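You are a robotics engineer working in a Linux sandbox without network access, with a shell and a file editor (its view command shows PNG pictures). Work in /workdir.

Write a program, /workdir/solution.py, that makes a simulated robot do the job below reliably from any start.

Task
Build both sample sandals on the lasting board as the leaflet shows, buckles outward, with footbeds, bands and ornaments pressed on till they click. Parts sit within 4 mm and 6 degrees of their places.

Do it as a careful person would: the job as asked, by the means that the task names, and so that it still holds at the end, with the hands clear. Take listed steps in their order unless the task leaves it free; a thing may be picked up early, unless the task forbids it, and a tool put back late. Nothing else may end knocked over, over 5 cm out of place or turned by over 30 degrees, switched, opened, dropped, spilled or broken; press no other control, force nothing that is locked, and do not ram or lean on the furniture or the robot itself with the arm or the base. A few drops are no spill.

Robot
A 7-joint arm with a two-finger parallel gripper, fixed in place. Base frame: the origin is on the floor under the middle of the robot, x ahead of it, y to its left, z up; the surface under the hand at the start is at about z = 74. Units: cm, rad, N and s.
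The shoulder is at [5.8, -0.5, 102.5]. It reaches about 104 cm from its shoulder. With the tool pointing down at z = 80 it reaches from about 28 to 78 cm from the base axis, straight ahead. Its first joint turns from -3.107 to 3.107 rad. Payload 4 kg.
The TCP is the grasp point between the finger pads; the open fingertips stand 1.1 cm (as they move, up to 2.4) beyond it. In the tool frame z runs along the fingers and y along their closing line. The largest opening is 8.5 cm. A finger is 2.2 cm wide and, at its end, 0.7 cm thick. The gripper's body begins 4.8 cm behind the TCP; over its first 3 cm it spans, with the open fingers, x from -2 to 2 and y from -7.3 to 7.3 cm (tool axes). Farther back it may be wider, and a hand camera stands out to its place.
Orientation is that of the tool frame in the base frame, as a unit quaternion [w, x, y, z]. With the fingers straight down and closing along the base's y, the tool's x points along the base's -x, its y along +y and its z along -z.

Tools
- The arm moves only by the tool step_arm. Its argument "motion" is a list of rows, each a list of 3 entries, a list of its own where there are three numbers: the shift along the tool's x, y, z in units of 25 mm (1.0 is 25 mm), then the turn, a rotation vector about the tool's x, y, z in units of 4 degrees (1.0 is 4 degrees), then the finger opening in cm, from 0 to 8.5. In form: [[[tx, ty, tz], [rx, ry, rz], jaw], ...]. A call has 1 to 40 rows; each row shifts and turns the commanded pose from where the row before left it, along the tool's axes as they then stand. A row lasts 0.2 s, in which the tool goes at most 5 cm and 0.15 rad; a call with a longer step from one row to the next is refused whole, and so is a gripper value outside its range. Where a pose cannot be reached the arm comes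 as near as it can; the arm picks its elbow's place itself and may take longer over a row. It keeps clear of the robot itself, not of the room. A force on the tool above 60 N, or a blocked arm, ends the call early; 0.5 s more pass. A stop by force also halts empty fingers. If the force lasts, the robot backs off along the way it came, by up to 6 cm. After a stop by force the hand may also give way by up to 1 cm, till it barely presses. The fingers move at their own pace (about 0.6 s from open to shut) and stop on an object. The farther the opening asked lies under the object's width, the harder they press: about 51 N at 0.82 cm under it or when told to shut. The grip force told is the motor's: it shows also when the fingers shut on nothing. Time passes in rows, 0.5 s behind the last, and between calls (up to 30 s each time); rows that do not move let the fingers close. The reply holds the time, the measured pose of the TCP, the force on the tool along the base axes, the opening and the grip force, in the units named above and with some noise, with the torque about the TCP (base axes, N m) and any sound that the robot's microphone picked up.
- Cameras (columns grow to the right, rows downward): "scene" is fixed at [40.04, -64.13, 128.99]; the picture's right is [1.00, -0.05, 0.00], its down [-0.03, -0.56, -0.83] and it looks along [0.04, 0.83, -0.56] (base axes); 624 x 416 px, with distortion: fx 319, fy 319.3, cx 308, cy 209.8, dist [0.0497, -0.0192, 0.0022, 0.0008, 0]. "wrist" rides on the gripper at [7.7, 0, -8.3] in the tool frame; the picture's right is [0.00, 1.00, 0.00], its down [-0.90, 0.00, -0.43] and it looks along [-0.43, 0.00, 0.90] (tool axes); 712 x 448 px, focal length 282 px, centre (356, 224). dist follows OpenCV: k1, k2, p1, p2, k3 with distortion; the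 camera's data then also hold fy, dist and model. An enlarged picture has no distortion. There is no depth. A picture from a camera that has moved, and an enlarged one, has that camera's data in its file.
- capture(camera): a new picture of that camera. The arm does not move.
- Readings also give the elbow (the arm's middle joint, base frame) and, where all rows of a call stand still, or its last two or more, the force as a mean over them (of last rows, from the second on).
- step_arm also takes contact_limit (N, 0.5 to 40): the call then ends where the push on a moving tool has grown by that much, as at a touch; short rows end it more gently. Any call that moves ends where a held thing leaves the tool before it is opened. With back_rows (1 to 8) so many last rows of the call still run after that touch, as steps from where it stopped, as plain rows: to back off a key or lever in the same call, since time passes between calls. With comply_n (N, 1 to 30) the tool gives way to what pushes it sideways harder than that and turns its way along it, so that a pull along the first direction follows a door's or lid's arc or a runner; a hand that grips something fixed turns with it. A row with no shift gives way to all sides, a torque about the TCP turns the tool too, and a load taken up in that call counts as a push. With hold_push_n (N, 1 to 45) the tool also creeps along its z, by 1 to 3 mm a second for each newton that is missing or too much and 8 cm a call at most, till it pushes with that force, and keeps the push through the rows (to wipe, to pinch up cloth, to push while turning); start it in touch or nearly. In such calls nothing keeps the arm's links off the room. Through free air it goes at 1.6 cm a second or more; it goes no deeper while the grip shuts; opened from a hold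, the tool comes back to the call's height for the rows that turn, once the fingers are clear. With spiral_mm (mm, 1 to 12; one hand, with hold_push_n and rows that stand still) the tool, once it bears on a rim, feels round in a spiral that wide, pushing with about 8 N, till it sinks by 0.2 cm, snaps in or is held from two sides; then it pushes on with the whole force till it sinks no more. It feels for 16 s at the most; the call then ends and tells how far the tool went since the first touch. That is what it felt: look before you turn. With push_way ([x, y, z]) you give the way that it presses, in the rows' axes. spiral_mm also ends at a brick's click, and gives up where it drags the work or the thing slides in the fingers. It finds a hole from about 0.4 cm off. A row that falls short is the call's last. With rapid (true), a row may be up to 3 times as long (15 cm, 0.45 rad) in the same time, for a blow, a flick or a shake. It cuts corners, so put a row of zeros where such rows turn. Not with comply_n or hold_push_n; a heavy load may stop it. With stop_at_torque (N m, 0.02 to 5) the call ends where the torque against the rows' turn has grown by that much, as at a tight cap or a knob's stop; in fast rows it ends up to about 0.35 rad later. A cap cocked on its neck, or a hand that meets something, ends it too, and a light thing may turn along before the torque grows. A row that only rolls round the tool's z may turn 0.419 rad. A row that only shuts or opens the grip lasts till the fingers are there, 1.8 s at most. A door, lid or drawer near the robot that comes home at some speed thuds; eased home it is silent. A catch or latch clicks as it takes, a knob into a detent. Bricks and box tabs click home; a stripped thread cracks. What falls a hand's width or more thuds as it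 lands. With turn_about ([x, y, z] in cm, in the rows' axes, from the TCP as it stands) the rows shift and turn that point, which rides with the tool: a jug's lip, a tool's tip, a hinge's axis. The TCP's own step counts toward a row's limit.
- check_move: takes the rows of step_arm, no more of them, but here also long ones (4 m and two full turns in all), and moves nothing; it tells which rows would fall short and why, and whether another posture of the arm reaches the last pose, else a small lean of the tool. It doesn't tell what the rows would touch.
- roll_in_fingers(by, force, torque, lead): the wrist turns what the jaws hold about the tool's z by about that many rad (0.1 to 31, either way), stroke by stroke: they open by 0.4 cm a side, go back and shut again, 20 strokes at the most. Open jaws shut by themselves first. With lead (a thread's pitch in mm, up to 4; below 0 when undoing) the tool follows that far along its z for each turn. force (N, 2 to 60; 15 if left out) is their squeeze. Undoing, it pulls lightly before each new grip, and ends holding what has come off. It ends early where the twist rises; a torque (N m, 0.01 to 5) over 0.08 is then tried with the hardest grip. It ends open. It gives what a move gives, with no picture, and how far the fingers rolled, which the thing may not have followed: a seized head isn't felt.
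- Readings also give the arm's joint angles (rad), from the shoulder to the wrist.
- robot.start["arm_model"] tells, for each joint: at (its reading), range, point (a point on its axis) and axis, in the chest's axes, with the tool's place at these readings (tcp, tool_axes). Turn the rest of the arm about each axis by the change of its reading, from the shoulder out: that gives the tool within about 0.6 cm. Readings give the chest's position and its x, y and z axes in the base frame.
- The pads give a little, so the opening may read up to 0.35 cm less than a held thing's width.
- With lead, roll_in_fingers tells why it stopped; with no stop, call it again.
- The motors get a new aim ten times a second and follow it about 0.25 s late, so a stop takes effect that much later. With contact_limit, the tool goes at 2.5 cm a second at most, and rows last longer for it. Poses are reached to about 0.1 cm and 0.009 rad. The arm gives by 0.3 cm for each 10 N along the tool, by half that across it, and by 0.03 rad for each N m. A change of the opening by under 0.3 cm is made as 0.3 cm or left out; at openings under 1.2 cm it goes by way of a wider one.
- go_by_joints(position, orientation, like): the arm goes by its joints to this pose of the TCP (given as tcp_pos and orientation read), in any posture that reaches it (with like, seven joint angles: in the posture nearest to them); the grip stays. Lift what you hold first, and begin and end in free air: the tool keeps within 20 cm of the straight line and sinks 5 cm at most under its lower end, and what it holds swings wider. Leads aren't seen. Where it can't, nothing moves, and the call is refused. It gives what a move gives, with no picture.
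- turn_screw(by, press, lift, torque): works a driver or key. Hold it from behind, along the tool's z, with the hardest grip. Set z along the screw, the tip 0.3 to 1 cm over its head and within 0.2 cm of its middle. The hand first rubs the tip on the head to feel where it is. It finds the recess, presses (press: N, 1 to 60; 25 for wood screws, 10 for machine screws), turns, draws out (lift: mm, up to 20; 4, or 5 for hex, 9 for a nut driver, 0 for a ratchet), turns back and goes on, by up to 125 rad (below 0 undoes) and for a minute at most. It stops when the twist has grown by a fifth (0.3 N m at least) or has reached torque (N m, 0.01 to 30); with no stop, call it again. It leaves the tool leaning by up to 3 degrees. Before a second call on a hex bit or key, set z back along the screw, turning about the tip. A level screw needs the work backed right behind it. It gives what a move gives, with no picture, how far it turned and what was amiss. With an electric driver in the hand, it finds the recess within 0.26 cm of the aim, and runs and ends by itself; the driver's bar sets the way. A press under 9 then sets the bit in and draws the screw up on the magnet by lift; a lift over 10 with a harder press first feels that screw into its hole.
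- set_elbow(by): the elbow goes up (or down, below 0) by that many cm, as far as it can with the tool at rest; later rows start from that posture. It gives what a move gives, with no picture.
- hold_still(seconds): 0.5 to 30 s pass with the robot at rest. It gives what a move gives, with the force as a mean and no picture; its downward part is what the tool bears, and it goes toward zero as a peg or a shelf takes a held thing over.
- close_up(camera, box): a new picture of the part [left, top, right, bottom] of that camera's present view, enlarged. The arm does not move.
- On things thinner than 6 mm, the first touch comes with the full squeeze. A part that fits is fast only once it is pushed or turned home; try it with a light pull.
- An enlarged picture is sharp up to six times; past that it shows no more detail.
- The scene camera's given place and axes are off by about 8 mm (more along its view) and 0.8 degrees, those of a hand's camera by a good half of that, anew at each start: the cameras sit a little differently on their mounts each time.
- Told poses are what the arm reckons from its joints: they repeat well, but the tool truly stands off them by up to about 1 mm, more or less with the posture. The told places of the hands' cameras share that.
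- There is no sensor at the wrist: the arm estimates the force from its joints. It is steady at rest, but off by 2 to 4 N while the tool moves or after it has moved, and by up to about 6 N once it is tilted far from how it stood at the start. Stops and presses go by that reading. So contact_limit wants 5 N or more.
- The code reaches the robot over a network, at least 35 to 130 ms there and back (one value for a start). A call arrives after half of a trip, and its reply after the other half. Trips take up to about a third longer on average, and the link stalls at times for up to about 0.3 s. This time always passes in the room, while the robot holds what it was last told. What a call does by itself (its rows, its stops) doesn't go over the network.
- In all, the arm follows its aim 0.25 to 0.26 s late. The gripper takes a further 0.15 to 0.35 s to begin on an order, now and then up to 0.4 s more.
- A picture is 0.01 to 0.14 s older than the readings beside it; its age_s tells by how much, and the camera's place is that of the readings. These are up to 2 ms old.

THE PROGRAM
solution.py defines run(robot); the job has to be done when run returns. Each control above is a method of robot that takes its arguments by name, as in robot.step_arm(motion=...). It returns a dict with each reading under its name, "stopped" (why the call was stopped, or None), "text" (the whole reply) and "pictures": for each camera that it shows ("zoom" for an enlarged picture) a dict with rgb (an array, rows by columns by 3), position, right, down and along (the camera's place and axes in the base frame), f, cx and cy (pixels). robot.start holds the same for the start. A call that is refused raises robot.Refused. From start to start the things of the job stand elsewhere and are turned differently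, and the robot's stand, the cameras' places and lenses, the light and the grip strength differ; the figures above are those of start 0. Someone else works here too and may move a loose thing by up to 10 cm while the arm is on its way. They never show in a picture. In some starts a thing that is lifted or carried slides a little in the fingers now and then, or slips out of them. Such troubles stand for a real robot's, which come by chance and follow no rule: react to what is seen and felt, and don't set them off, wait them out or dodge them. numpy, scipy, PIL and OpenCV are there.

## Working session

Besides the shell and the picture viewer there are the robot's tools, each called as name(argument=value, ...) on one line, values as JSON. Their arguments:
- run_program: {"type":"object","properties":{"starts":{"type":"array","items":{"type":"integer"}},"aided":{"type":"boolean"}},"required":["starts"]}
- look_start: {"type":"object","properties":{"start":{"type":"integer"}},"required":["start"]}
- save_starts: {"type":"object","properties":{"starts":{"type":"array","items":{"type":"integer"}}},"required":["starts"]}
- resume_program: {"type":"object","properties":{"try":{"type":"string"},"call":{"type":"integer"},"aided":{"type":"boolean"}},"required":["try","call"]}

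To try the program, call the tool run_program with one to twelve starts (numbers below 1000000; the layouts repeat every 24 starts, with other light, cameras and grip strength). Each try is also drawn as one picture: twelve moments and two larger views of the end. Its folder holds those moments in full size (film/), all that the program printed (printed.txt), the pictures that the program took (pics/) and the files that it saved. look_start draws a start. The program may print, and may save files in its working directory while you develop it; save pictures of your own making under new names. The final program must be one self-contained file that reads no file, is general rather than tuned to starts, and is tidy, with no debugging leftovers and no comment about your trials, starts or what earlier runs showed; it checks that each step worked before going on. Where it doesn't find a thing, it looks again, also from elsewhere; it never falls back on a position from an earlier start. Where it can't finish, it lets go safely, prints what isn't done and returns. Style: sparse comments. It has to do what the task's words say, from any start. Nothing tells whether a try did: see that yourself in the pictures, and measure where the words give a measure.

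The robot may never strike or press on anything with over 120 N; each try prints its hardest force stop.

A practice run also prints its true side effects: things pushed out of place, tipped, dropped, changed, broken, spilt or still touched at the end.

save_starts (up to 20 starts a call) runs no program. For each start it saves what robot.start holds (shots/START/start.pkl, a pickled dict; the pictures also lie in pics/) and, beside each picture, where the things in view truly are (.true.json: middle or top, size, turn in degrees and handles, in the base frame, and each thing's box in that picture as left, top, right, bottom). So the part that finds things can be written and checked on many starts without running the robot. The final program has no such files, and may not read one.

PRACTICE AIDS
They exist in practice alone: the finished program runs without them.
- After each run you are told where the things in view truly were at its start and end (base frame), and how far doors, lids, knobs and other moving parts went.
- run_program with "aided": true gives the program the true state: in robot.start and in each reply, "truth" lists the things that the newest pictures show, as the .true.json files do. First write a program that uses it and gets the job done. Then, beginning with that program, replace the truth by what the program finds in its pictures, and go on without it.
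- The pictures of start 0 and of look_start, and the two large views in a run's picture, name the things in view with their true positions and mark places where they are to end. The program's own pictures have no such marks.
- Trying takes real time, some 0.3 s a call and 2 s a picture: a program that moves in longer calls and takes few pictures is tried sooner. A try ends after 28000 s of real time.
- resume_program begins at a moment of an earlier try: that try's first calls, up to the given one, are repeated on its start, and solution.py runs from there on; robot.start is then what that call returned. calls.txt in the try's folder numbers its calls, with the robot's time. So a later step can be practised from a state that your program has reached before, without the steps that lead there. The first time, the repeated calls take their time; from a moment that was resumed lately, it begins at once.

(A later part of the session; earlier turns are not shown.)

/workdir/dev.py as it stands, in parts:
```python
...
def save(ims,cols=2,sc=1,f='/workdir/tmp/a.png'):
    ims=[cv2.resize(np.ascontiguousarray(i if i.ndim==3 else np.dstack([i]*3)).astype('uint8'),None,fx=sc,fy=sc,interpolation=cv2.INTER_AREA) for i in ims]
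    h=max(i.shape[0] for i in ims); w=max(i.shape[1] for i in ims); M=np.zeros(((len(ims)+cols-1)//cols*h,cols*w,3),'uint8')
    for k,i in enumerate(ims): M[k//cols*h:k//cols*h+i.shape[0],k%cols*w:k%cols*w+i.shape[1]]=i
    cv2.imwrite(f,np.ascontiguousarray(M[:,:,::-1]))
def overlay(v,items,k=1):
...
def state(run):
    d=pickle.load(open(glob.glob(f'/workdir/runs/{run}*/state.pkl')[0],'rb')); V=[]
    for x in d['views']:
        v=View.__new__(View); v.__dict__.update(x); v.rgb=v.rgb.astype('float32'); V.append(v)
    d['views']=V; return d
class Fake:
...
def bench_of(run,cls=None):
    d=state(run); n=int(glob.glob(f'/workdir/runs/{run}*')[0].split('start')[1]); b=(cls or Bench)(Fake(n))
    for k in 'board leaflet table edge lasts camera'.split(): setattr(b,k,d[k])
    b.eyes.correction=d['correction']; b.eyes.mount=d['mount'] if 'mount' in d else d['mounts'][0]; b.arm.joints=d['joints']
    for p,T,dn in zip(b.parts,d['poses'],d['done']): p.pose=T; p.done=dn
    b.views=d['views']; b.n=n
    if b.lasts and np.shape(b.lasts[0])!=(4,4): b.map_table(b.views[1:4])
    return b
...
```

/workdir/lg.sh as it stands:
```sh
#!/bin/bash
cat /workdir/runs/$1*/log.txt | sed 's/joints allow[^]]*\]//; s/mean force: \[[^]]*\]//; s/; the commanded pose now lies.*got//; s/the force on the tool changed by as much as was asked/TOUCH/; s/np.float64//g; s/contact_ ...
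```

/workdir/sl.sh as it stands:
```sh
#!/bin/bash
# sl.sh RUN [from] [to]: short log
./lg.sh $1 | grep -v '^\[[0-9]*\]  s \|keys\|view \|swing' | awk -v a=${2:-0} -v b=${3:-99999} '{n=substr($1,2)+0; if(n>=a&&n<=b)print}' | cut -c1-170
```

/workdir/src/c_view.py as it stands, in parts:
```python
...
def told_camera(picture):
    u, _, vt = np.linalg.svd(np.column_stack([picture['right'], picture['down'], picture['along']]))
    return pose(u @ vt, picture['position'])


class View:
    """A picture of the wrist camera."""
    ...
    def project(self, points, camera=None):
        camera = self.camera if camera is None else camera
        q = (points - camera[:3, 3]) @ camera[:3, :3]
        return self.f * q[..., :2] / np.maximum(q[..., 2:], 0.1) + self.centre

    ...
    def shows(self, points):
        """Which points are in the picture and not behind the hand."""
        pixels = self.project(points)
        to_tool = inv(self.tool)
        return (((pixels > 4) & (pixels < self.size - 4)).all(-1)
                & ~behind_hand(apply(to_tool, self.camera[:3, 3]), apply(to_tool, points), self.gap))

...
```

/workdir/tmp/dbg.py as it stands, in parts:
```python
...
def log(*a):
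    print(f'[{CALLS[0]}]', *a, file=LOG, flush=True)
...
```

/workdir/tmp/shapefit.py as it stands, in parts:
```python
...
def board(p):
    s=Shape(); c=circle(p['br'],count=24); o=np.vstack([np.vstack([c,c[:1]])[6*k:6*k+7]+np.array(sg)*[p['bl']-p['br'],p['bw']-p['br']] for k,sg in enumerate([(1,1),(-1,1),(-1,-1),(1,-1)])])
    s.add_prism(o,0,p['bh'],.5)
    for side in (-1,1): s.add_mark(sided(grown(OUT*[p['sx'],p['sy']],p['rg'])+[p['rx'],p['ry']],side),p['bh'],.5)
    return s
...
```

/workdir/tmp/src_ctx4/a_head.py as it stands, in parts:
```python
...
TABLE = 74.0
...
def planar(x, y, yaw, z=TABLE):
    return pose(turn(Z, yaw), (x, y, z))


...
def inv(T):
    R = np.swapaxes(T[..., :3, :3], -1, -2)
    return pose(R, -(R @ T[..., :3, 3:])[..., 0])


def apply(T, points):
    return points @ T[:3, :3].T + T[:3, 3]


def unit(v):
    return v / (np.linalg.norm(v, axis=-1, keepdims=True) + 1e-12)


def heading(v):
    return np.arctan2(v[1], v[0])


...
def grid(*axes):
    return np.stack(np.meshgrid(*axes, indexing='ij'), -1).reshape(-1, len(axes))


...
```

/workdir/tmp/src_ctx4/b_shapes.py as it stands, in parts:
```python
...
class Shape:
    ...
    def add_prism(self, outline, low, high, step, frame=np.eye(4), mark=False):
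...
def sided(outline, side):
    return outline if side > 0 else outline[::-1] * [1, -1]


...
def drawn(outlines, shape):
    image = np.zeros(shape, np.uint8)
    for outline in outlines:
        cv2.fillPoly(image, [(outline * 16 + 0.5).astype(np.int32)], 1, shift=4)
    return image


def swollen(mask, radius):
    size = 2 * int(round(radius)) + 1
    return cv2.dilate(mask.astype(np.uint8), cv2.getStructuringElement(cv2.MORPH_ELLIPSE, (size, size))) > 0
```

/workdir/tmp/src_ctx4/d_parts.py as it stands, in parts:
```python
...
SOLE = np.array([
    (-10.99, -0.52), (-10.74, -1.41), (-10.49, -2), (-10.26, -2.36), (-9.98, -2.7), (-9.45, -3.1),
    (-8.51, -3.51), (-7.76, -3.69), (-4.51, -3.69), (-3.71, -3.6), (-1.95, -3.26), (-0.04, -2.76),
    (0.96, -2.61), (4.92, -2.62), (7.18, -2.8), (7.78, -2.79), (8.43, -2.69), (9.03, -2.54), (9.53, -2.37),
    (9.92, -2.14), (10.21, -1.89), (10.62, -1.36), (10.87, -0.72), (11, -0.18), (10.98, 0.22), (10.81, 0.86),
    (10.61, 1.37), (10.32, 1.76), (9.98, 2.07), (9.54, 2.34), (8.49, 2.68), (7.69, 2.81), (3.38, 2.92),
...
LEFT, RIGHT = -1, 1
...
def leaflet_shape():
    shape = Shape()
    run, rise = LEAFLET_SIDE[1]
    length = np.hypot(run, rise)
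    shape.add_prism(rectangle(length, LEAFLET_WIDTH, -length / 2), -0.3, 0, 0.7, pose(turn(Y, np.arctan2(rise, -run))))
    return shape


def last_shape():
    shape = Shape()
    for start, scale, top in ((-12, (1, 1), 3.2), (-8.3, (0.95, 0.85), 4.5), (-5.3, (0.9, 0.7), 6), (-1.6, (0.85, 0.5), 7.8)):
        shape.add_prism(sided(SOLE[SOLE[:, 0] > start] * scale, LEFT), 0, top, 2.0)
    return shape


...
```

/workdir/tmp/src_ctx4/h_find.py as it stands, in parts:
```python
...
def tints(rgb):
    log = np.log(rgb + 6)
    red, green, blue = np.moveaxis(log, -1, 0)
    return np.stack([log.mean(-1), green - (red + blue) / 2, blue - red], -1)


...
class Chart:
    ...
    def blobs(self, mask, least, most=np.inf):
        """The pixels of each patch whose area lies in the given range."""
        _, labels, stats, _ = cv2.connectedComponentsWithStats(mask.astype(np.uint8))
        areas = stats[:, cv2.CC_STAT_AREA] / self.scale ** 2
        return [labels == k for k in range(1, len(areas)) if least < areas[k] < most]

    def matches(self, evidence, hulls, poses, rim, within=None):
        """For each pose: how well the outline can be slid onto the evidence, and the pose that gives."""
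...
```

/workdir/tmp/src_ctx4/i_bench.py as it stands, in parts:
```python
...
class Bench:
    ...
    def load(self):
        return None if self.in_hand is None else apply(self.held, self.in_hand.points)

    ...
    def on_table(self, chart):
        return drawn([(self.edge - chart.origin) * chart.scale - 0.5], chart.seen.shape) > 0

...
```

View /workdir/tmp/a.png

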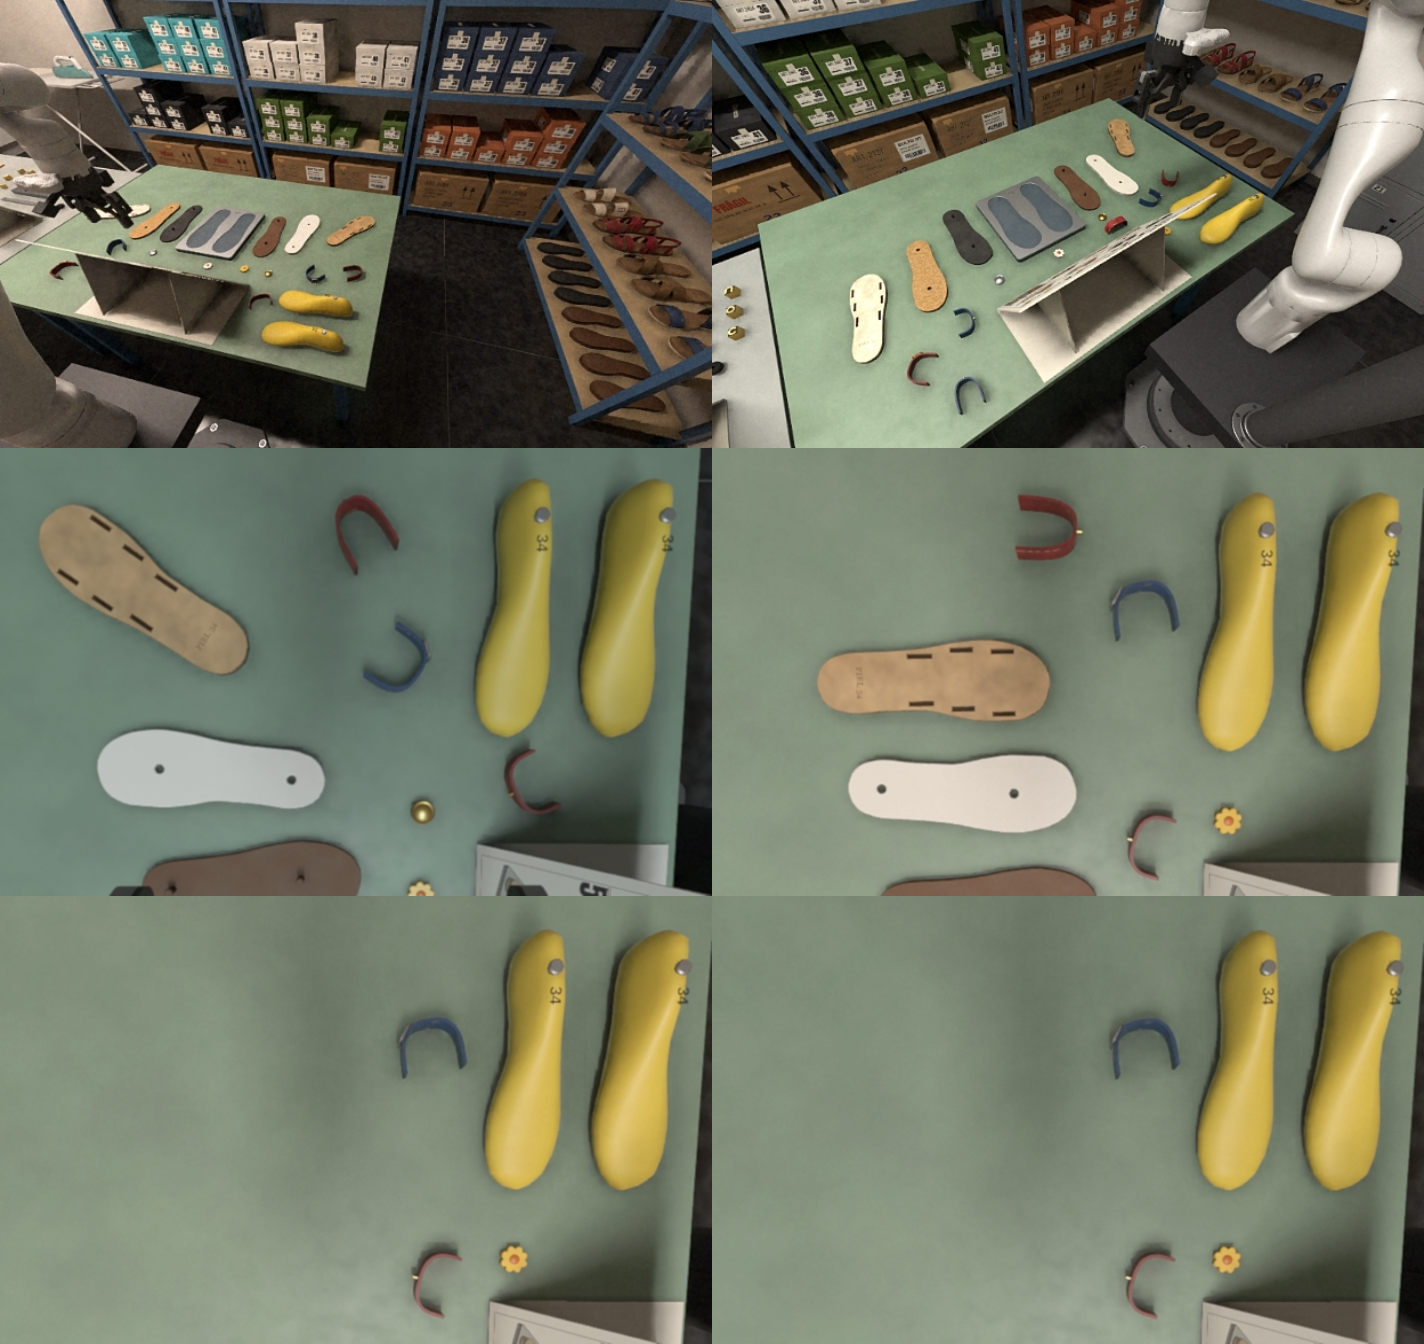

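```bash
cd /workdir && cat > tmp/m2.py <<'EOF'
exec(open('/workdir/dev.py').read())
xs,ys,zs=np.arange(-39,-17,.25),np.arange(-57,-29,.25),np.arange(0.3,10,.25)
G=grid(xs,ys,zs); num=np.zeros(len(G)); bins={}
for r in sorted(glob.glob('runs/02[34]_*/state.pkl')):
    run=r.split('/')[1]
    if run=='024_start1': continue
    d=pickle.load(open(r,'rb')); W=apply(d['board'],G); mid=apply(d['board'],np.array([-28,-43,3.]))
    for x in d['views']:
        v=View.__new__(View); v.__dict__.update(x)
        if np.linalg.norm(v.camera[:3,3]-mid)>70 or v.shows(W[::997]).mean()<.15: continue
        t=tints(v.rgb.astype('float32'))-d['table']; y=((t[...,2]<-.55)&(t[...,1]>-.06))
        y=swollen(cv2.morphologyEx(y.astype('uint8'),cv2.MORPH_CLOSE,np.ones((5,5))),1)
        ok=v.shows(W); px=np.clip(v.project(W).astype(int),0,v.size-1)
        key=tuple(np.round(unit(apply(inv(d['board']),v.camera[:3,3])-[-28,-43,3])*5).astype(int))
        a=bins.setdefault(key,np.zeros((2,len(G)),'f4')); a[0]+=ok; a[1]+=ok&y[px[:,1],px[:,0]]
print({k:int(a[0].max()) for k,a in bins.items()})
bad=sum(((a[0]>0)&(a[1]<.4*a[0])).astype(int) for a in bins.values())
occ=(bad==0).reshape(len(xs),len(ys),len(zs)); H=np.where(occ.any(2),zs[len(zs)-1-occ[:,:,::-1].argmax(2)],0)
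np.save('tmp/lastH.npy',H)
for j in range(0,len(ys),4): print('%6.1f'%ys[j],' '.join('%3.1f'%h if h else '  .' for h in H[::3,j]))
print('      ',' '.join('%3d'%abs(x) for x in xs[::3]))
EOF
python3 tmp/m2.py
```

```text
{(np.int64(2), np.int64(1), np.int64(4)): 48, (np.int64(3), np.int64(1), np.int64(4)): 1, (np.int64(2), np.int64(2), np.int64(4)): 5, (np.int64(3), np.int64(-1), np.int64(4)): 3, (np.int64(3), np.int64(0), np.int64(4)): 8, (np.int64(2), np.int64(0), np.int64(5)): 3, (np.int64(1), np.int64(2), np.int64(5)): 3, (np.int64(1), np.int64(1), np.int64(5)): 2, (np.int64(1), np.int64(2), np.int64(4)): 2, (np.int64(3), np.int64(2), np.int64(4)): 1, (np.int64(2), np.int64(0), np.int64(4)): 5, (np.int64(2), np.int64(1), np.int64(5)): 1, (np.int64(1), np.int64(3), np.int64(4)): 1, (np.int64(2), np.int64(3), np.int64(4)): 1}
 -57.0   .   .   .   .   .   .   .   .   .   .   .   .   .   .   .   .   .   .   .   .   .   .   .   .   .   .   .   .   .   .
 -56.0   .   .   .   .   .   .   .   .   .   .   .   .   .   .   .   .   .   .   .   .   .   .   .   .   .   .   .   .   .   .
 -55.0   .   .   .   .   .   .   .   .   .   .   .   .   .   .   .   .   .   .   .   .   .   .   .   .   .   .   .   .   .   .
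 -54.0 8.3   . 1.1 1.8 2.3 2.8 3.1 1.1   .   .   .   .   .   .   .   .   .   .   . 0.6 1.1 2.1   .   .   .   .   .   .   .   .
 -53.0 9.8 9.8 9.8 2.3 3.3 4.3 4.8 5.3 5.8 5.6 4.3   .   .   .   .   .   .   . 2.3 3.6 4.6 5.6 5.6 4.3   .   .   .   .   .   .
 -52.0 9.8   .   . 1.1 3.3 4.6 5.6 6.6 7.1 7.3 7.6 7.1   .   .   .   .   .   .   . 4.6 6.1 7.1 7.6 7.6 4.1   .   .   .   .   .
 -51.0   .   .   . 1.3 2.1 3.3 5.8 6.8 7.8 8.6 9.1 9.3 9.3 8.1   .   .   .   .   . 1.3 6.1 7.6 8.8 9.3 9.3   .   .   .   .   .
 -50.0   .   . 1.1 2.3 2.8 3.6 4.6 5.6 8.1 9.1 9.8 9.8 9.8 9.8 8.8   .   . 0.8 3.1 2.3 3.6 5.3 7.3 9.3 9.8 9.8   .   .   .   .
 -49.0   .   . 0.6 1.8 3.3 4.6 5.6 6.3 7.1 7.8 9.1 9.8 9.8 9.8 9.8 9.8   .   . 1.1 2.6 4.1 5.8 7.6 9.8 9.8 9.8 9.6   .   .   .
 -48.0   .   . 0.3 1.6 2.8 4.1 5.6 6.8 7.8 9.1 9.3 9.8 9.8 9.8 9.8 9.8 9.8 1.3 3.1 5.3 6.6 8.1 9.6 9.6 9.8 9.8 9.8   .   .   .
 -47.0   .   .   . 1.1 2.6 3.8 5.1 6.3 7.8 8.8 9.8 9.8 9.8 9.8 9.8 9.8 9.8 1.3 3.3 5.1 6.6 8.1 9.3 9.8 9.8 9.8 9.8   .   .   .
 -46.0   .   .   . 0.8 2.1 3.3 4.8 6.1 7.3 8.6 9.6 9.8 9.8 9.8 9.8 9.8 9.8 1.1 3.1 4.8 6.6 7.8 9.3 9.8 9.8 9.8 9.8   .   .   .
 -45.0   .   .   . 0.6 1.8 3.1 4.3 5.6 6.8 8.1 9.3 9.8 9.8 9.8 9.8 9.8 9.8 1.1 3.3 4.8 6.1 7.8 9.1 9.8 9.8 9.8 9.8   .   .   .
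 -44.0 9.8 9.8 9.8 9.8 1.6 2.8 4.1 5.3 6.6 7.8 9.3 9.8 9.8 9.8 9.8 9.8 9.8 1.1 3.1 4.8 6.3 7.8 9.3 9.8 9.8 9.8 9.8   .   .   .
 -43.0 9.8 9.8 9.8 9.8 9.8 9.8 4.1 5.1 6.3 7.6 8.8 9.8 9.8 9.8 9.8 9.8 9.8 1.3 3.1 4.6 5.8 7.1 8.3 9.6 9.8 9.8 9.8   .   .   .
 -42.0 9.8 9.8 9.8 9.8 9.8 9.8 3.6 4.6 5.6 7.6 8.8 9.8 9.6 9.8 9.8 9.8 9.8   . 3.1 4.6 5.8 6.8 7.8 9.3 9.8 9.8 9.8   .   .   .
 -41.0 9.8 9.8 9.8 9.8 9.8 9.8 3.8 4.8 5.8 6.8 7.8 8.8 9.8 9.8 9.8 9.8 9.8 9.8 3.3 4.6 5.8 6.8 7.8 9.3 9.8 9.8 9.8   .   .   .
 -40.0 9.8 9.8 9.8 9.8 9.8 2.8 3.8 4.8 5.8 6.8 7.8 8.8 9.8 9.8 9.8 9.8 9.8 9.8 3.3 4.6 5.6 6.6 7.6 9.3 9.8 3.8   .   .   .   .
 -39.0 9.8 9.8 9.8 9.8 1.8 2.8 3.8 4.8 5.8 6.8 7.8 8.8 9.8 9.8 9.8 9.8 9.8 9.8 3.1 4.3 5.3 6.6 7.6 8.6 9.6 5.3   .   .   .   .
 -38.0   .   .   . 0.6 1.6 2.8 3.8 4.8 5.8 6.8 7.8 8.8 9.8 9.8 9.8   .   . 1.6 3.1 4.1 5.3 6.3 7.3 8.3 9.6 7.6   .   .   .   .
 -37.0   .   .   . 0.3 1.6 2.6 3.6 4.6 5.6 6.6 7.6 8.6 9.6 9.1 9.6   .   . 0.3 2.6 3.8 4.8 6.1 7.1 8.1 9.1 9.3   .   .   .   .
 -36.0   .   .   .   . 1.3 2.3 3.6 4.3 5.3 6.3 6.6 8.3 9.1 9.8 8.6   .   .   . 2.3 3.3 4.3 5.3 6.3 7.3 8.3 9.1   .   .   .   .
 -35.0   .   .   .   . 1.1 2.1 3.1 3.8 4.6 5.1 5.8 7.6 8.6 9.3 9.8   .   .   . 1.8 2.8 3.8 4.8 5.6 6.3 7.3 7.6   .   .   .   .
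 -34.0   .   .   .   . 0.3 1.3 2.3 3.1 3.6 4.1 4.3 4.6 4.8   .   .   .   .   .   . 2.1 2.8 3.8 4.6 5.1 5.6 3.8   .   .   .   .
 -33.0   .   .   .   .   .   . 0.8 1.6 2.3 2.3 2.8   .   .   .   .   .   .   .   .   . 1.8 2.6 3.1 3.3 3.3   .   .   .   .   .
 -32.0   .   .   .   .   .   .   .   .   .   .   .   .   .   .   .   .   .   .   .   .   .   .   .   .   .   .   .   .   .   .
 -31.0   .   .   .   .   .   .   .   .   .   .   .   .   .   .   .   .   .   .   .   .   .   .   .   .   .   .   .   .   .   .
 -30.0   .   .   .   .   .   .   .   .   .   .   .   .   .   .   .   .   .   .   .   .   .   .   .   .   .   .   .   .   .   .
        39  38  37  36  36  35  34  33  33  32  31  30  30  29  28  27  27  26  25  24  24  23  22  21  21  20  19  18  18  17
```

```bash
cd /workdir && cat > tmp/m2.py <<'EOF'
exec(open('/workdir/dev.py').read())
from scipy.optimize import minimize
bins={}; G=grid(np.linspace(-36,-20,8),np.linspace(-54,-32,8),(2,))
for r in sorted(glob.glob('runs/02[34]_*/state.pkl')):
    d=pickle.load(open(r,'rb')); W=apply(d['board'],G)
    for x in d['views']:
        v=View.__new__(View); v.__dict__.update(x)
        if v.shows(W).mean()<.25 or np.linalg.norm(v.camera[:3,3]-W.mean(0))>70: continue
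        key=tuple(np.round(unit(apply(inv(d['board']),v.camera[:3,3])-[-28,-43,3])*6).astype(int))
        if key in bins: continue
        t=tints(v.rgb.astype('float32'))-d['table']; y=((t[...,2]<-.75)&(t[...,1]>0))
        y=cv2.morphologyEx(y.astype('uint8'),cv2.MORPH_CLOSE,np.ones((5,5)))[::2,::2]>0
        y[150:]&=True
        bins[key]=(v,d['board'],y)
print(len(bins))
def layers(p):
    out=[]
    for k,top in enumerate((1.8,3.6,5.6,7.6)):
        a,b_,w=p[5+3*k:8+3*k]; out.append((np.c_[(a+b_)/2+SOLE[:,0]*(b_-a)/22,SOLE[:,1]*w],top))
    return out
def render(p,v,B,side):
    F=[]
    for x in (p[0],p[1]):
        T=B@planar(x,p[2],p[3],0)
        for o,top in layers(p):
            o=sided(o[::2],side); lo,hi=(v.project(apply(T,np.c_[o,np.full(len(o),z)]))/2 for z in (0,top))
            F+=[lo,hi,*np.stack([lo,hi,np.roll(hi,1,0),np.roll(lo,1,0)],1)]
    return drawn(F,(224,356))>0
def cost(p,side):
    return np.mean([((m:=render(p,v,B,side))^y)[:190].sum()/(y[:190].sum()+500) for v,B,y in bins.values()])
p0=np.array([-22.5,-32.5,-42.5,-np.pi/2,0,-11,11,.9,-7,10.8,.75,-2,10.5,.6,3,10,.4])
sc=np.array([1,1,1,.05,1]+[1,1,.1]*4)
for side in (LEFT,RIGHT):
    r=minimize(lambda z:cost(p0+z*sc,side),np.zeros(17),method='Powell',options=dict(maxfev=900,xtol=.05,ftol=1e-3))
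    p=p0+r.x*sc; print(side,r.fun,p)
save([np.dstack([render(p,v,B,side)*255,y*255,y*0]) for v,B,y in list(bins.values())[:12]],4)
EOF
timeout 560 python3 tmp/m2.py
```

```text
12
-1 0.22707967078019284 [-23.133 -33.232 -42.984  -1.581   0.    -10.63    7.233   0.785  -9.197  10.148   0.423   3.245  10.585   0.322   5.637   5.638   0.003]
1 0.2268896538028259 [-23.135 -33.135 -43.108  -1.599   0.    -10.64    4.236   0.748  -7.433   6.359   0.634  10.061   7.889   0.384   8.345   8.377  -0.001]
```

View /workdir/tmp/a.png

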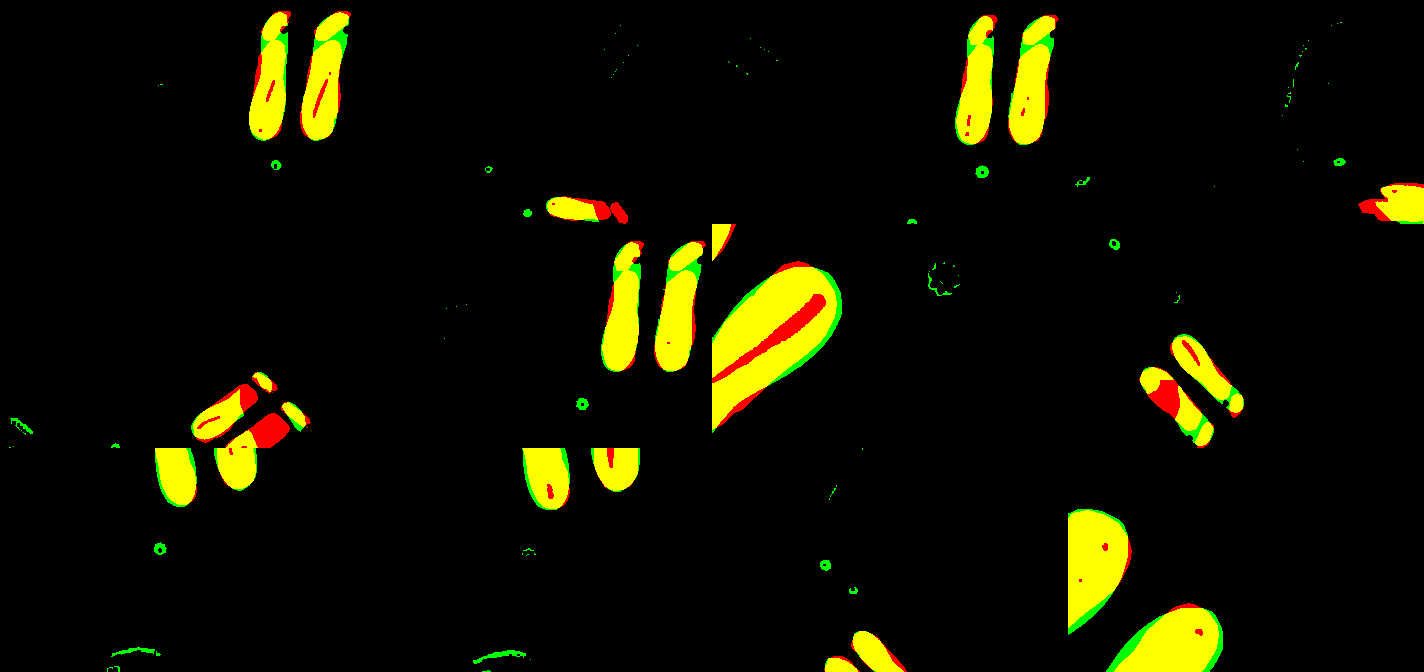

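```bash
cd /workdir && python3 - <<'EOF'
s=open('tmp/m2.py').read()
s=s.replace("        y[150:]&=True\n","""        g=grid(np.arange(224)*2.+1,np.arange(356)*2.+1)[:,::-1]; ray=np.c_[(g-v.centre)/v.f,np.ones(len(g))]@v.camera[:3,:3].T
        P=v.camera[:3,3]+ray*((TABLE+2-v.camera[2,3])/ray[:,2])[:,None]; q=apply(inv(d['board']),P)
        ok=(v.shows(P)&(np.abs(q[:,0]+29)<12)&(np.abs(q[:,1]+44)<13.5)).reshape(224,356); ok=cv2.erode(ok.astype('uint8'),np.ones((7,7)))>0
        from scipy.ndimage import binary_fill_holes
        y=binary_fill_holes(y)
        if (y&ok).sum()<1500: continue
        y=(y,ok)
""")
s=s.replace("((m:=render(p,v,B,side))^y)[:190].sum()/(y[:190].sum()+500)","((render(p,v,B,side)^y[0])&y[1]).sum()/((y[0]&y[1]).sum()+500)")
s=s.replace("(1.8,3.6,5.6,7.6)","(1.2,2.6,4.2,p[4])").replace("-np.pi/2,0,-11,11,.9,-7,10.8,.75,-2,10.5,.6,3,10,.4]","-np.pi/2,6.5,-11,11,.85,-9,10.8,.75,-3,10.5,.55,2,10,.3]").replace("[-22.5,-32.5,-42.5,","[-23,-33,-43,")
s=s.replace("for side in (LEFT,RIGHT):","for side in (RIGHT,LEFT):").replace("y*255,y*0]","y[0]*255,y[1]*60]").replace("maxfev=900","maxfev=1500")
open('tmp/m2.py','w').write(s)
EOF
timeout 560 python3 tmp/m2.py
```

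```text
8
1 0.11606004804255252 [-23.099 -33.298 -43.123  -1.612   4.809 -10.853   6.472   0.781  -8.639   6.438   0.769   3.071  10.653   0.492   4.029  10.19    0.383]
-1 0.10841573669544347 [-23.149 -33.507 -43.176  -1.599   3.235 -10.947   9.731   0.841  -9.732   8.525   0.748   3.191  10.54    0.47    9.887  10.556   0.399]
```

```bash
cd /workdir && python3 - <<'EOF'
s=open('src/d_parts.py').read()
a=s.index("    for start, scale, top in ((-12"); b=s.index("    return shape",a)
s=s[:a]+'''    for middle, scale, top in ((0, (0.98, 0.85), 1.2), (0.4, (0.92, 0.72), 2.6), (3.8, (0.61, 0.48), 4.3), (6.5, (0.35, 0.3), 6.6)):
        shape.add_prism(sided(SOLE[::2] * scale + [middle, 0], LEFT), 0, top, 2.0)
'''+s[b:]
open('src/d_parts.py','w').write(s)
EOF
cat > tmp/m2.py <<'EOF'
exec(open('/workdir/dev.py').read())
ims=[]
for r in sorted(glob.glob('runs/02[34]_*/state.pkl')):
    run=r.split('/')[1]
    b=bench_of(run if run!='024_start1' else run); out=[]
    for v in b.views[1:4]:
        chart=b.chart(v,b.board[:3,3],80,3)
        yellow = chart.seen & (chart.colours[..., 2] < -0.75) & (chart.colours[..., 1] > 0) & b.on_table(chart)
        for blob in chart.blobs(yellow, 30):
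            poses = [planar(*chart.points[blob].mean(0)[:2], yaw) for yaw in np.radians(range(0, 360, 6))]
            m=chart.matches(blob, b.last_shape.hulls, poses, 1.0); T=m[0][1]; o=next(s for s,U in m if U[:3,0]@T[:3,0]<0)
            q=inv(b.board)@T; out.append(f'{q[0,3]:.1f},{q[1,3]:.1f},{np.degrees(heading(q[:,0])):.0f}:{m[0][0]:.2f}/{o:.2f}')
    print(run,out)
    n=int(run.split('start')[1]); c=Fake(n).start['pictures']['scene']; 
    v=View(c,told_camera(c),np.eye(4),np.eye(4),8.5); im=np.ascontiguousarray(c['rgb']); mid=v.project(apply(b.board,np.array([-28,-43,3.])))
    if (mid>40).all() and (mid<v.size-40).all():
        im=cv2.resize(im,None,fx=4,fy=4,interpolation=cv2.INTER_CUBIC)
        for x in (-23.1,-33.3):
            for lo,hi in b.last_shape.hulls: cv2.polylines(im,[(v.project(apply(b.board@planar(x,-43.1,-1.6,0),hi))*4).astype('int32')],True,(255,0,0))
        m=(mid*4).astype(int); ims.append(im[m[1]-150:m[1]+150,max(m[0]-230,0):m[0]+230])
save(ims[:9],3)
EOF
python3 tmp/m2.py
```

```text
023_start1 ['-33.2,-42.9,-90:0.86/0.84', '-23.3,-43.0,-90:0.88/0.86']
023_start2 ['-33.3,-43.2,-90:0.88/0.86', '-23.1,-43.0,-90:0.88/0.86']
023_start3 ['-23.1,-42.9,-90:0.90/0.86', '-33.0,-42.8,-90:0.87/0.86']
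023_start4 ['-33.4,-43.1,-90:0.87/0.86', '-23.2,-42.9,-90:0.89/0.86']
024_start10 ['-33.0,-43.3,-90:0.87/0.86', '-22.9,-43.0,-90:0.89/0.86']
024_start11 ['-33.2,-42.9,-90:0.85/0.83', '-23.1,-42.9,-90:0.84/0.81']
024_start12 ['-23.2,-43.0,-90:0.89/0.86', '-32.7,-42.9,84:0.84/0.81']
024_start13 ['-33.4,-43.2,-90:0.87/0.85', '-23.2,-43.1,-90:0.89/0.86']
024_start6 ['-33.3,-43.2,-90:0.88/0.86', '-23.1,-42.9,-90:0.89/0.86']
024_start7 ['-33.3,-43.1,-90:0.87/0.86', '-23.2,-43.1,-90:0.89/0.87']
024_start8 ['-33.4,-43.3,-90:0.88/0.86', '-23.2,-43.3,-90:0.89/0.87']
024_start9 ['-32.9,-43.0,-90:0.87/0.85', '-23.1,-43.0,-90:0.88/0.86']
```

View /workdir/tmp/a.png

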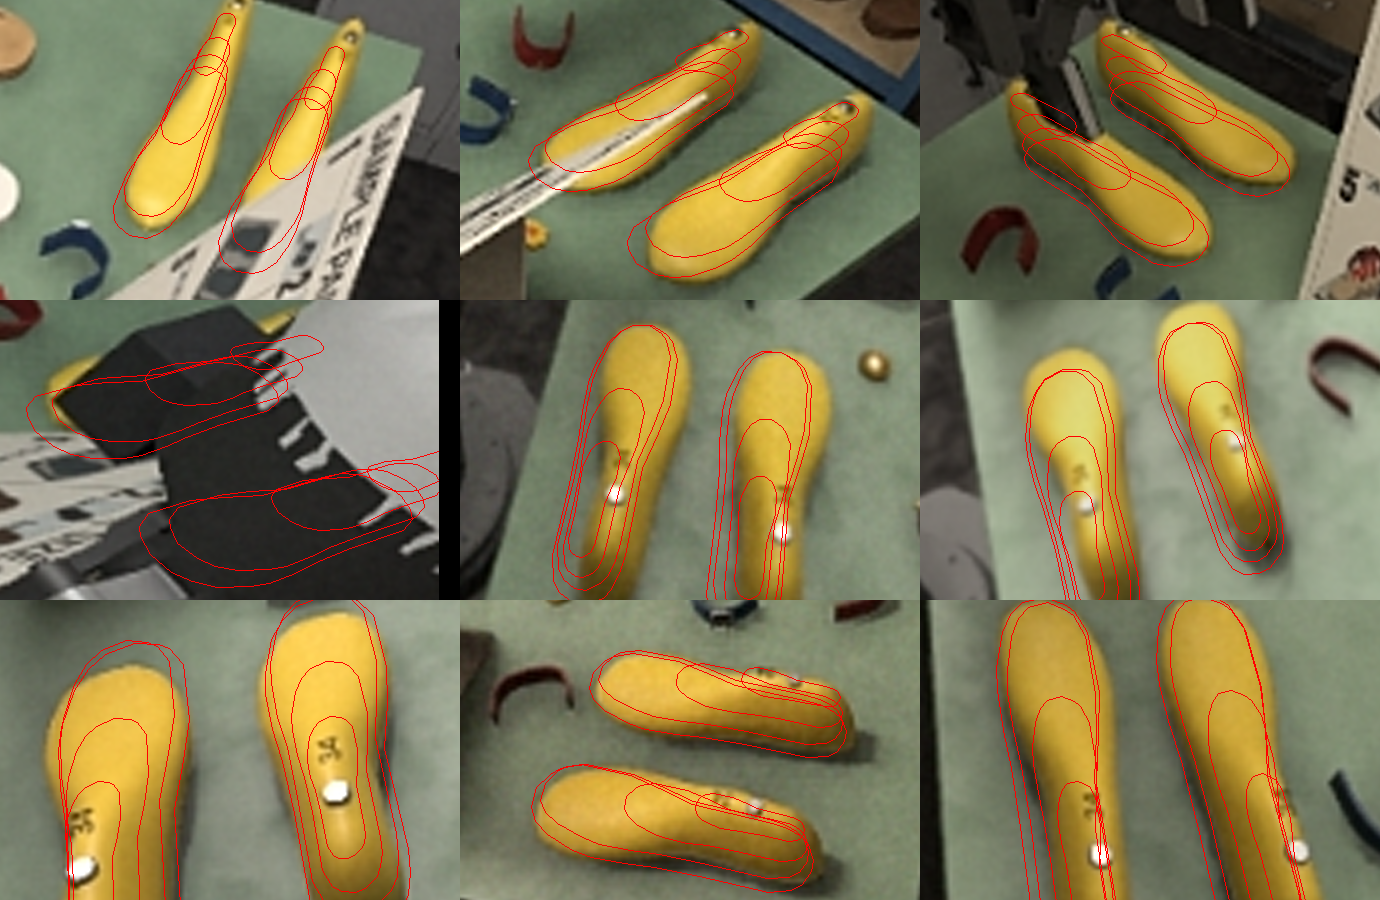

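```bash
cd /workdir && python3 - <<'EOF'
import glob,re,collections,numpy as np
for want in ('outsole','midsole','footbed','concho','flower','band'):
  print('==',want)
  for f in sorted(glob.glob('runs/024*/log.txt')):
    out=[];kind=''
    for l in open(f):
        m=re.match(r'\[(\d+)\] advance (\w+ \w+( band)?)',l)
        if m: kind=m.group(2)
        if want not in kind: continue
        m=re.match(r'\[(\d+)\] (touched|guided|pressed) \[(.*)\] ?(.*)',l)
        if m: out.append(m.group(2)[0]+'%.2f'%float(m.group(3).split()[2])+('/'+m.group(4)[:-2] if m.group(4) else ''))
        m=re.match(r'\[(\d+)\] inspect \[(.*)\] ([\d.]+)',l)
        if m: ins=m.group(2)
        if ' miss ' in l: out.append(('['+ins+'] ' if want=='outsole' else '')+l.split()[-1][0]+' |')
    if out: print(f[9:16],' '.join(out))
EOF
```

```text
== outsole
start10 t0.21 [-0.00 0.03 -0.05 | 0.0 0.0 -0.0] F | t0.14 [0.02 -0.05 0.01 | 0.0 -0.1 0.1] F |
start11 t0.20 [-0.03 -0.02 -0.06 | -0.0 0.1 0.1] F | t0.25 [0.01 0.16 -0.06 | -0.0 -0.1 -0.0] F |
start12 t0.12 [0.00 0.02 0.03 | 0.1 0.0 -0.3] F | t0.12 [-0.00 0.02 -0.08 | -0.1 0.1 0.1] F |
start13 t0.15 [0.01 -0.02 0.01 | -0.0 0.1 0.0] F | t0.11 [-0.01 0.01 -0.08 | -0.0 0.1 0.0] F |
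start6/ t0.23 [0.00 0.03 -0.03 | 0.0 0.1 -0.3] F | t0.07 [0.05 0.12 -0.04 | -0.0 -0.1 0.2] F |
start7/ t0.55 t0.23 [0.03 -0.01 -0.02 | 0.0 0.0 -0.0] F | t0.25 [-0.02 0.04 -0.06 | 0.0 0.1 -0.1] F |
start8/ t0.35 t0.37 t0.36 t0.38 t0.33 [0.13 -0.03 0.09 | 0.0 -0.1 0.8] F | t0.26 [-0.03 0.03 -0.12 | -0.0 -0.0 0.1] F |
start9/ t0.13 [0.01 -0.00 -0.07 | -0.0 0.0 0.1] F | t0.22 [-0.04 0.02 -0.09 | -0.0 0.1 -0.1] F |
== midsole
start10 t0.04 F | t0.14 F |
start11 t0.07 F | t1.21 g0.15 F |
start12 t-0.08 F | t0.13 F |
start13 t1.13 g-0.02 F | t1.40 g0.05 F |
start6/ t0.08 F | t0.06 F |
start7/ t0.05 F | t1.31 g0.14 F |
start8/ t0.06 F | t0.12 F |
start9/ t0.08 F | t0.12 F |
== footbed
start10 t0.25 p0.13/28 T | t0.13 p-0.11/42 T |
start11 t0.20 p0.07/23 T |
start12 t0.11 p0.00/16 T | t0.11 p-0.18/30 T |
start13 t0.24 p0.04/37 T | t0.22 p-0.05/37 T |
start6/ t0.18 p0.06/22 T | t0.16 p0.01/29 T |
start7/ t0.16 p0.09/31 T | t0.17 p-0.89/28 T |
start8/ t0.30 p0.15/30 T | t0.17 p-0.97/26 F | T |
start9/ t0.21 p0.07/23 T | t0.14 p0.04/30 T |
== concho
start10 t0.07 p-0.03/16 T | t0.38 g-0.02 T |
start8/ t0.36 g0.11 p0.00/16 T | t0.05 p-0.07/16 T |
start9/ t0.43 g0.04 T | t0.11 p0.00/9 T |
== flower
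start10 t0.27 g-0.17 T | t0.15 T |
start8/ t-0.01 p-0.16/18 T | t-0.11 T |
start9/ t0.27 g0.02 p-0.09/10 T | t0.01 p-0.12/18 T |
== band
start10 t0.48 g-0.04 T | t0.55 g0.49 t0.53 g0.36 t0.59 g0.58 t0.53 g0.50 t0.51 g0.53 t0.34 g-0.01 p-0.22/37 T | t0.09 p-0.07/18 T | t-0.01 p-0.14/18 T | t0.01 p-0.19/22 T | t0.36 g0.03 p-0.11/19 T |
start12 t0.04 p-0.11/23 T |
start13 t0.43 g0.03 p-0.24/28 T | t0.05 p-0.07/30 T | t0.11 p-0.19/22 T | t0.07 p-0.20/23 T |
start6/ t0.01 p-0.15/21 T | t0.04 p-0.27/29 T | t1.14 g0.63 t0.10 p-0.62/28
start7/ t0.05 p-0.20/36 T |
start8/ t0.67 g0.03 T | t0.13 p0.04/23 T | t0.17 p-0.09/23 T | t0.45 g0.04 p-0.11/17 T | t0.03 p-0.12/16 T | t0.02 p-0.14/18 T |
start9/ t0.00 p-0.11/22 T | t0.02 p-0.12/31 T | t0.09 p-0.19/21 T | t0.05 p-0.08/24 T | t0.11 p-0.16/23 T | t0.02 p-0.37/22 T |
```

```bash
cd /workdir && ./sl.sh 024_start10 240 305 | grep -v 'off goal\|buckle' | cut -c1-120; cat > tmp/m2.py <<'EOF'
exec(open('/workdir/dev.py').read())
b=bench_of('024_start10'); V={v.call:v for v in b.views}
print([c for c in V if 240<c<305])
save([overlay(V[c],[]) for c in V if 255<c<270],2)
EOF
python3 tmp/m2.py
```

```text
[241] touched [ 0.   -0.    0.55]
[245] guided [0.05 0.03 0.49]
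[246] hover [-4.7 -0.  -0.4]
[248] in hand [0.01 0.00 -0.04 | 0.1 -0.4 -0.1] 0.9
[248] base (67.42,23.36,77.53 y89.1 t0.3) [-0.00 0.01 0.00 | -0.0 -0.1 0.0] 0.76
[251] touched [0.03 0.03 0.53]
[255] guided [ 0.04 -0.04  0.36]
[256] hover [-4.7 -0.  -0.4]
[258] in hand [0.07 -0.01 -0.07 | 0.1 -0.3 -0.1] 0.56
[258] in hand [0.29 0.01 -0.15 | 0.1 -8.2 0.1] 0.94
[258] base (67.42,23.38,77.54 y89.2 t0.3) [-0.04 -0.01 -0.00 | -0.0 -0.0 -0.0] 0.77
[261] touched [-0.    0.07  0.59]
[265] guided [0.11 0.08 0.58]
[266] hover [-4.6  0.  -1.1]
[268] in hand [0.02 0.00 -0.00 | 0.1 0.3 0.1] 0.96
[268] base (67.37,23.36,77.53 y89.1 t0.2) [0.03 -0.02 0.01 | -0.0 -0.0 0.0] 0.74
[271] touched [0.02 0.03 0.53]
[274] guided [0.09 0.02 0.5 ]
[275] hover [-4.6  0.  -1. ]
[277] in hand [0.00 0.00 -0.00 | -0.0 0.1 0.1] 0.92
[277] base (67.40,23.35,77.55 y89.2 t0.2) [-0.02 0.02 -0.01 | -0.0 -0.0 -0.0] 0.8
[280] touched [-0.01  0.02  0.51]
[283] guided [0.14 0.03 0.53]
[284] hover [-4.6 -0.  -1. ]
[286] in hand [0.00 -0.00 -0.00 | -0.0 -0.0 0.1] 0.89
[286] base (67.38,23.37,77.53 y89.2 t0.2) [-0.05 -0.01 -0.00 | -0.0 -0.1 -0.0] 0.8
[289] touched [-0.06  0.04  0.34]
[291] guided [-0.06 -0.05 -0.01]
[297] pressed [-0.08 -0.03 -0.22] 37.0
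[300] inspect [-0.05 -0.02 -0.02 | -0.1 -0.0 -180.0] 0.59
[300] inspect [-0.19 -0.01 -0.08 | 0.1 -0.0 -179.9] 0.96
[300] miss 0.2 0.09 True
[300] CHECKPOINT right instep band
[300] pick [1.24 0.   1.59] width 5.77 lean 4.0
[303] sight (45.48,48.05,75.00 y12.4 t90.0) (45.44,48.03,75.00 y12.8 t90.0) 0.91
[248, 258, 268, 277, 286, 300, 303]
```

View /workdir/tmp/a.png

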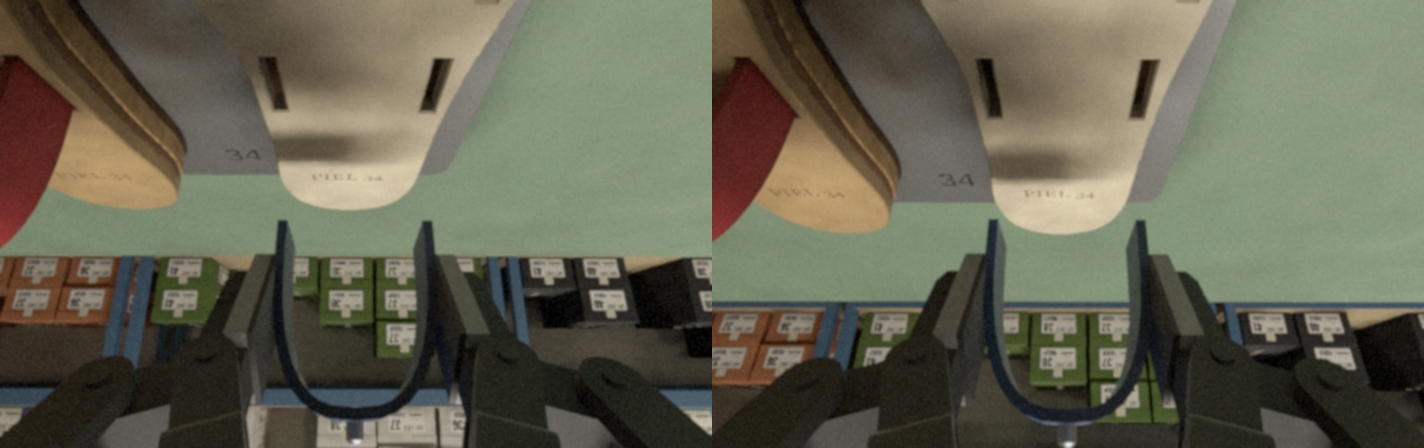

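```bash
cd /workdir && python3 - <<'EOF'
import glob,re,collections,numpy as np
R=[]
for f in sorted(glob.glob('runs/024*/log.txt')):
    kind='';t=[]
    for l in open(f):
        m=re.match(r'\[(\d+)\] advance (\w+ \w+( band)?)',l)
        if m: kind=m.group(2);t=[]
        if 'band' not in kind: continue
        if ' pick ' in l: lean=l.split()[-1]
        m=re.match(r'\[(\d+)\] hover \[(.*)\]',l)
        if m and not t: hov=np.array(m.group(2).split(),float)
        m=re.match(r'\[(\d+)\] touched \[(.*)\]',l)
        if m: t.append(m.group(2).split()[2])
        m=re.match(r'\[(\d+)\] inspect \[(.*)\] ([\d.]+)',l)
        if m: ins=m.group(2)+' '+m.group(3); c=m.group(1)
        if ' miss ' in l: R.append((kind.split()[1],hov[0],f'{f[5:16]} {c} {kind} {lean} {hov} {t} {ins}'))
for r in sorted(R): print(r[2])
EOF
```

```text
024_start10 369 right buckle band 48.0 [-3.1  0.  -2. ] ['-0.01'] -0.01 0.01 -0.07 | 0.0 -0.1 -0.1 0.87
024_start8/ 332 left buckle band -2.0 [-3.1  0.  -3.5] ['0.17'] 0.01 0.05 0.01 | -0.1 0.4 0.0 0.83
024_start8/ 369 right buckle band 52.0 [-3.  -0.  -2.3] ['0.45'] -0.14 -0.01 -0.06 | -0.1 -0.1 -0.1 0.9
024_start13 334 left buckle band -44.0 [-0.6 -0.  -5.7] ['0.11'] -0.00 0.00 -0.01 | 0.0 0.2 0.0 0.82
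024_start9/ 244 left buckle band -44.0 [-0.6 -0.  -5.7] ['0.09'] 0.11 -0.02 -0.00 | -0.1 0.2 0.1 0.84
024_start10 335 left buckle band -44.0 [-0.5 -0.  -5.7] ['0.09'] -0.04 0.04 0.00 | -0.2 0.0 -0.0 0.86
024_start13 371 right buckle band -40.0 [ 1.  -2.5 -6.7] ['0.07'] -0.00 -0.01 -0.01 | -0.1 -0.1 -0.2 0.82
024_start9/ 267 right buckle band -36.0 [ 4.1 -0.  -3. ] ['0.05'] 0.00 0.03 -0.03 | -0.1 -0.3 -0.2 0.83
024_start10 300 right instep band 44.0 [-4.7  0.  -0.4] ['0.55', '0.53', '0.59', '0.53', '0.51', '0.34'] -0.19 -0.01 -0.08 | 0.1 -0.0 -179.9 0.96
024_start6/ 198 right instep band 44.0 [-4.7  0.  -0.4] ['0.04'] -0.08 -0.04 -0.09 | -0.0 0.2 179.8 0.99
024_start8/ 293 right instep band 2.0 [-2.9  0.  -3.7] ['0.13'] 0.04 -0.00 0.01 | -0.0 -0.2 0.0 0.95
024_start13 283 right instep band -36.0 [ 2.9  0.  -2.1] ['0.05'] -0.07 0.01 -0.02 | 0.4 -0.1 -180.0 0.94
024_start6/ 172 left instep band -36.0 [ 2.9 -0.  -2.1] ['0.01'] -0.00 -0.01 -0.03 | -0.0 0.2 0.0 0.96
024_start9/ 222 right instep band -36.0 [ 2.9 -0.  -2.1] ['0.02'] -0.04 -0.01 -0.04 | 0.4 0.0 -180.0 0.97
024_start10 211 left instep band -40.0 [ 4.  -0.  -0.8] ['0.48'] -0.02 -0.02 -0.02 | -0.1 -0.0 0.1 0.95
024_start12 185 left instep band -40.0 [ 4.   0.  -0.8] ['0.04'] -0.02 -0.02 -0.01 | -0.1 -0.2 -0.1 0.96
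024_start13 245 left instep band -40.0 [ 4.  -0.  -0.8] ['0.43'] 0.06 0.01 -0.04 | 0.0 0.2 -0.0 0.96
024_start7/ 217 left instep band -40.0 [ 4.   0.  -0.8] ['0.05'] 0.04 0.03 -0.02 | 0.1 0.2 -0.0 0.96
024_start8/ 238 left instep band -40.0 [ 4.  -0.  -0.8] ['0.67'] 0.22 0.07 0.01 | 0.2 0.5 -0.2 0.99
024_start9/ 199 left instep band -40.0 [ 4.  -0.  -0.8] ['0.'] -0.03 -0.00 -0.04 | 0.0 0.2 0.0 0.98
024_start10 471 right toe band 48.0 [-5.6  0.  -1.8] ['0.36'] -0.16 -0.04 -0.06 | 0.3 0.0 179.9 0.95
024_start8/ 439 right toe band 48.0 [-5.6  0.  -1.8] ['0.02'] -0.10 -0.01 -0.05 | -0.1 -0.0 180.0 0.78
024_start8/ 403 left toe band 52.0 [-5.5  0.  -2.2] ['0.03'] 0.05 0.04 -0.00 | -0.0 0.4 -0.1 0.95
024_start9/ 325 right toe band 52.0 [-5.5  0.  -2.2] ['0.02'] -0.15 -0.01 -0.03 | -0.2 0.0 179.9 0.97
024_start10 436 left toe band 2.0 [-2.9 -0.  -3.7] ['0.01'] -0.08 -0.02 -0.01 | 0.1 0.0 179.9 0.89
024_start9/ 303 left toe band -44.0 [ 5.1  0.  -2.1] ['0.11'] -0.05 -0.00 -0.00 | -0.1 0.2 0.1 0.98
```

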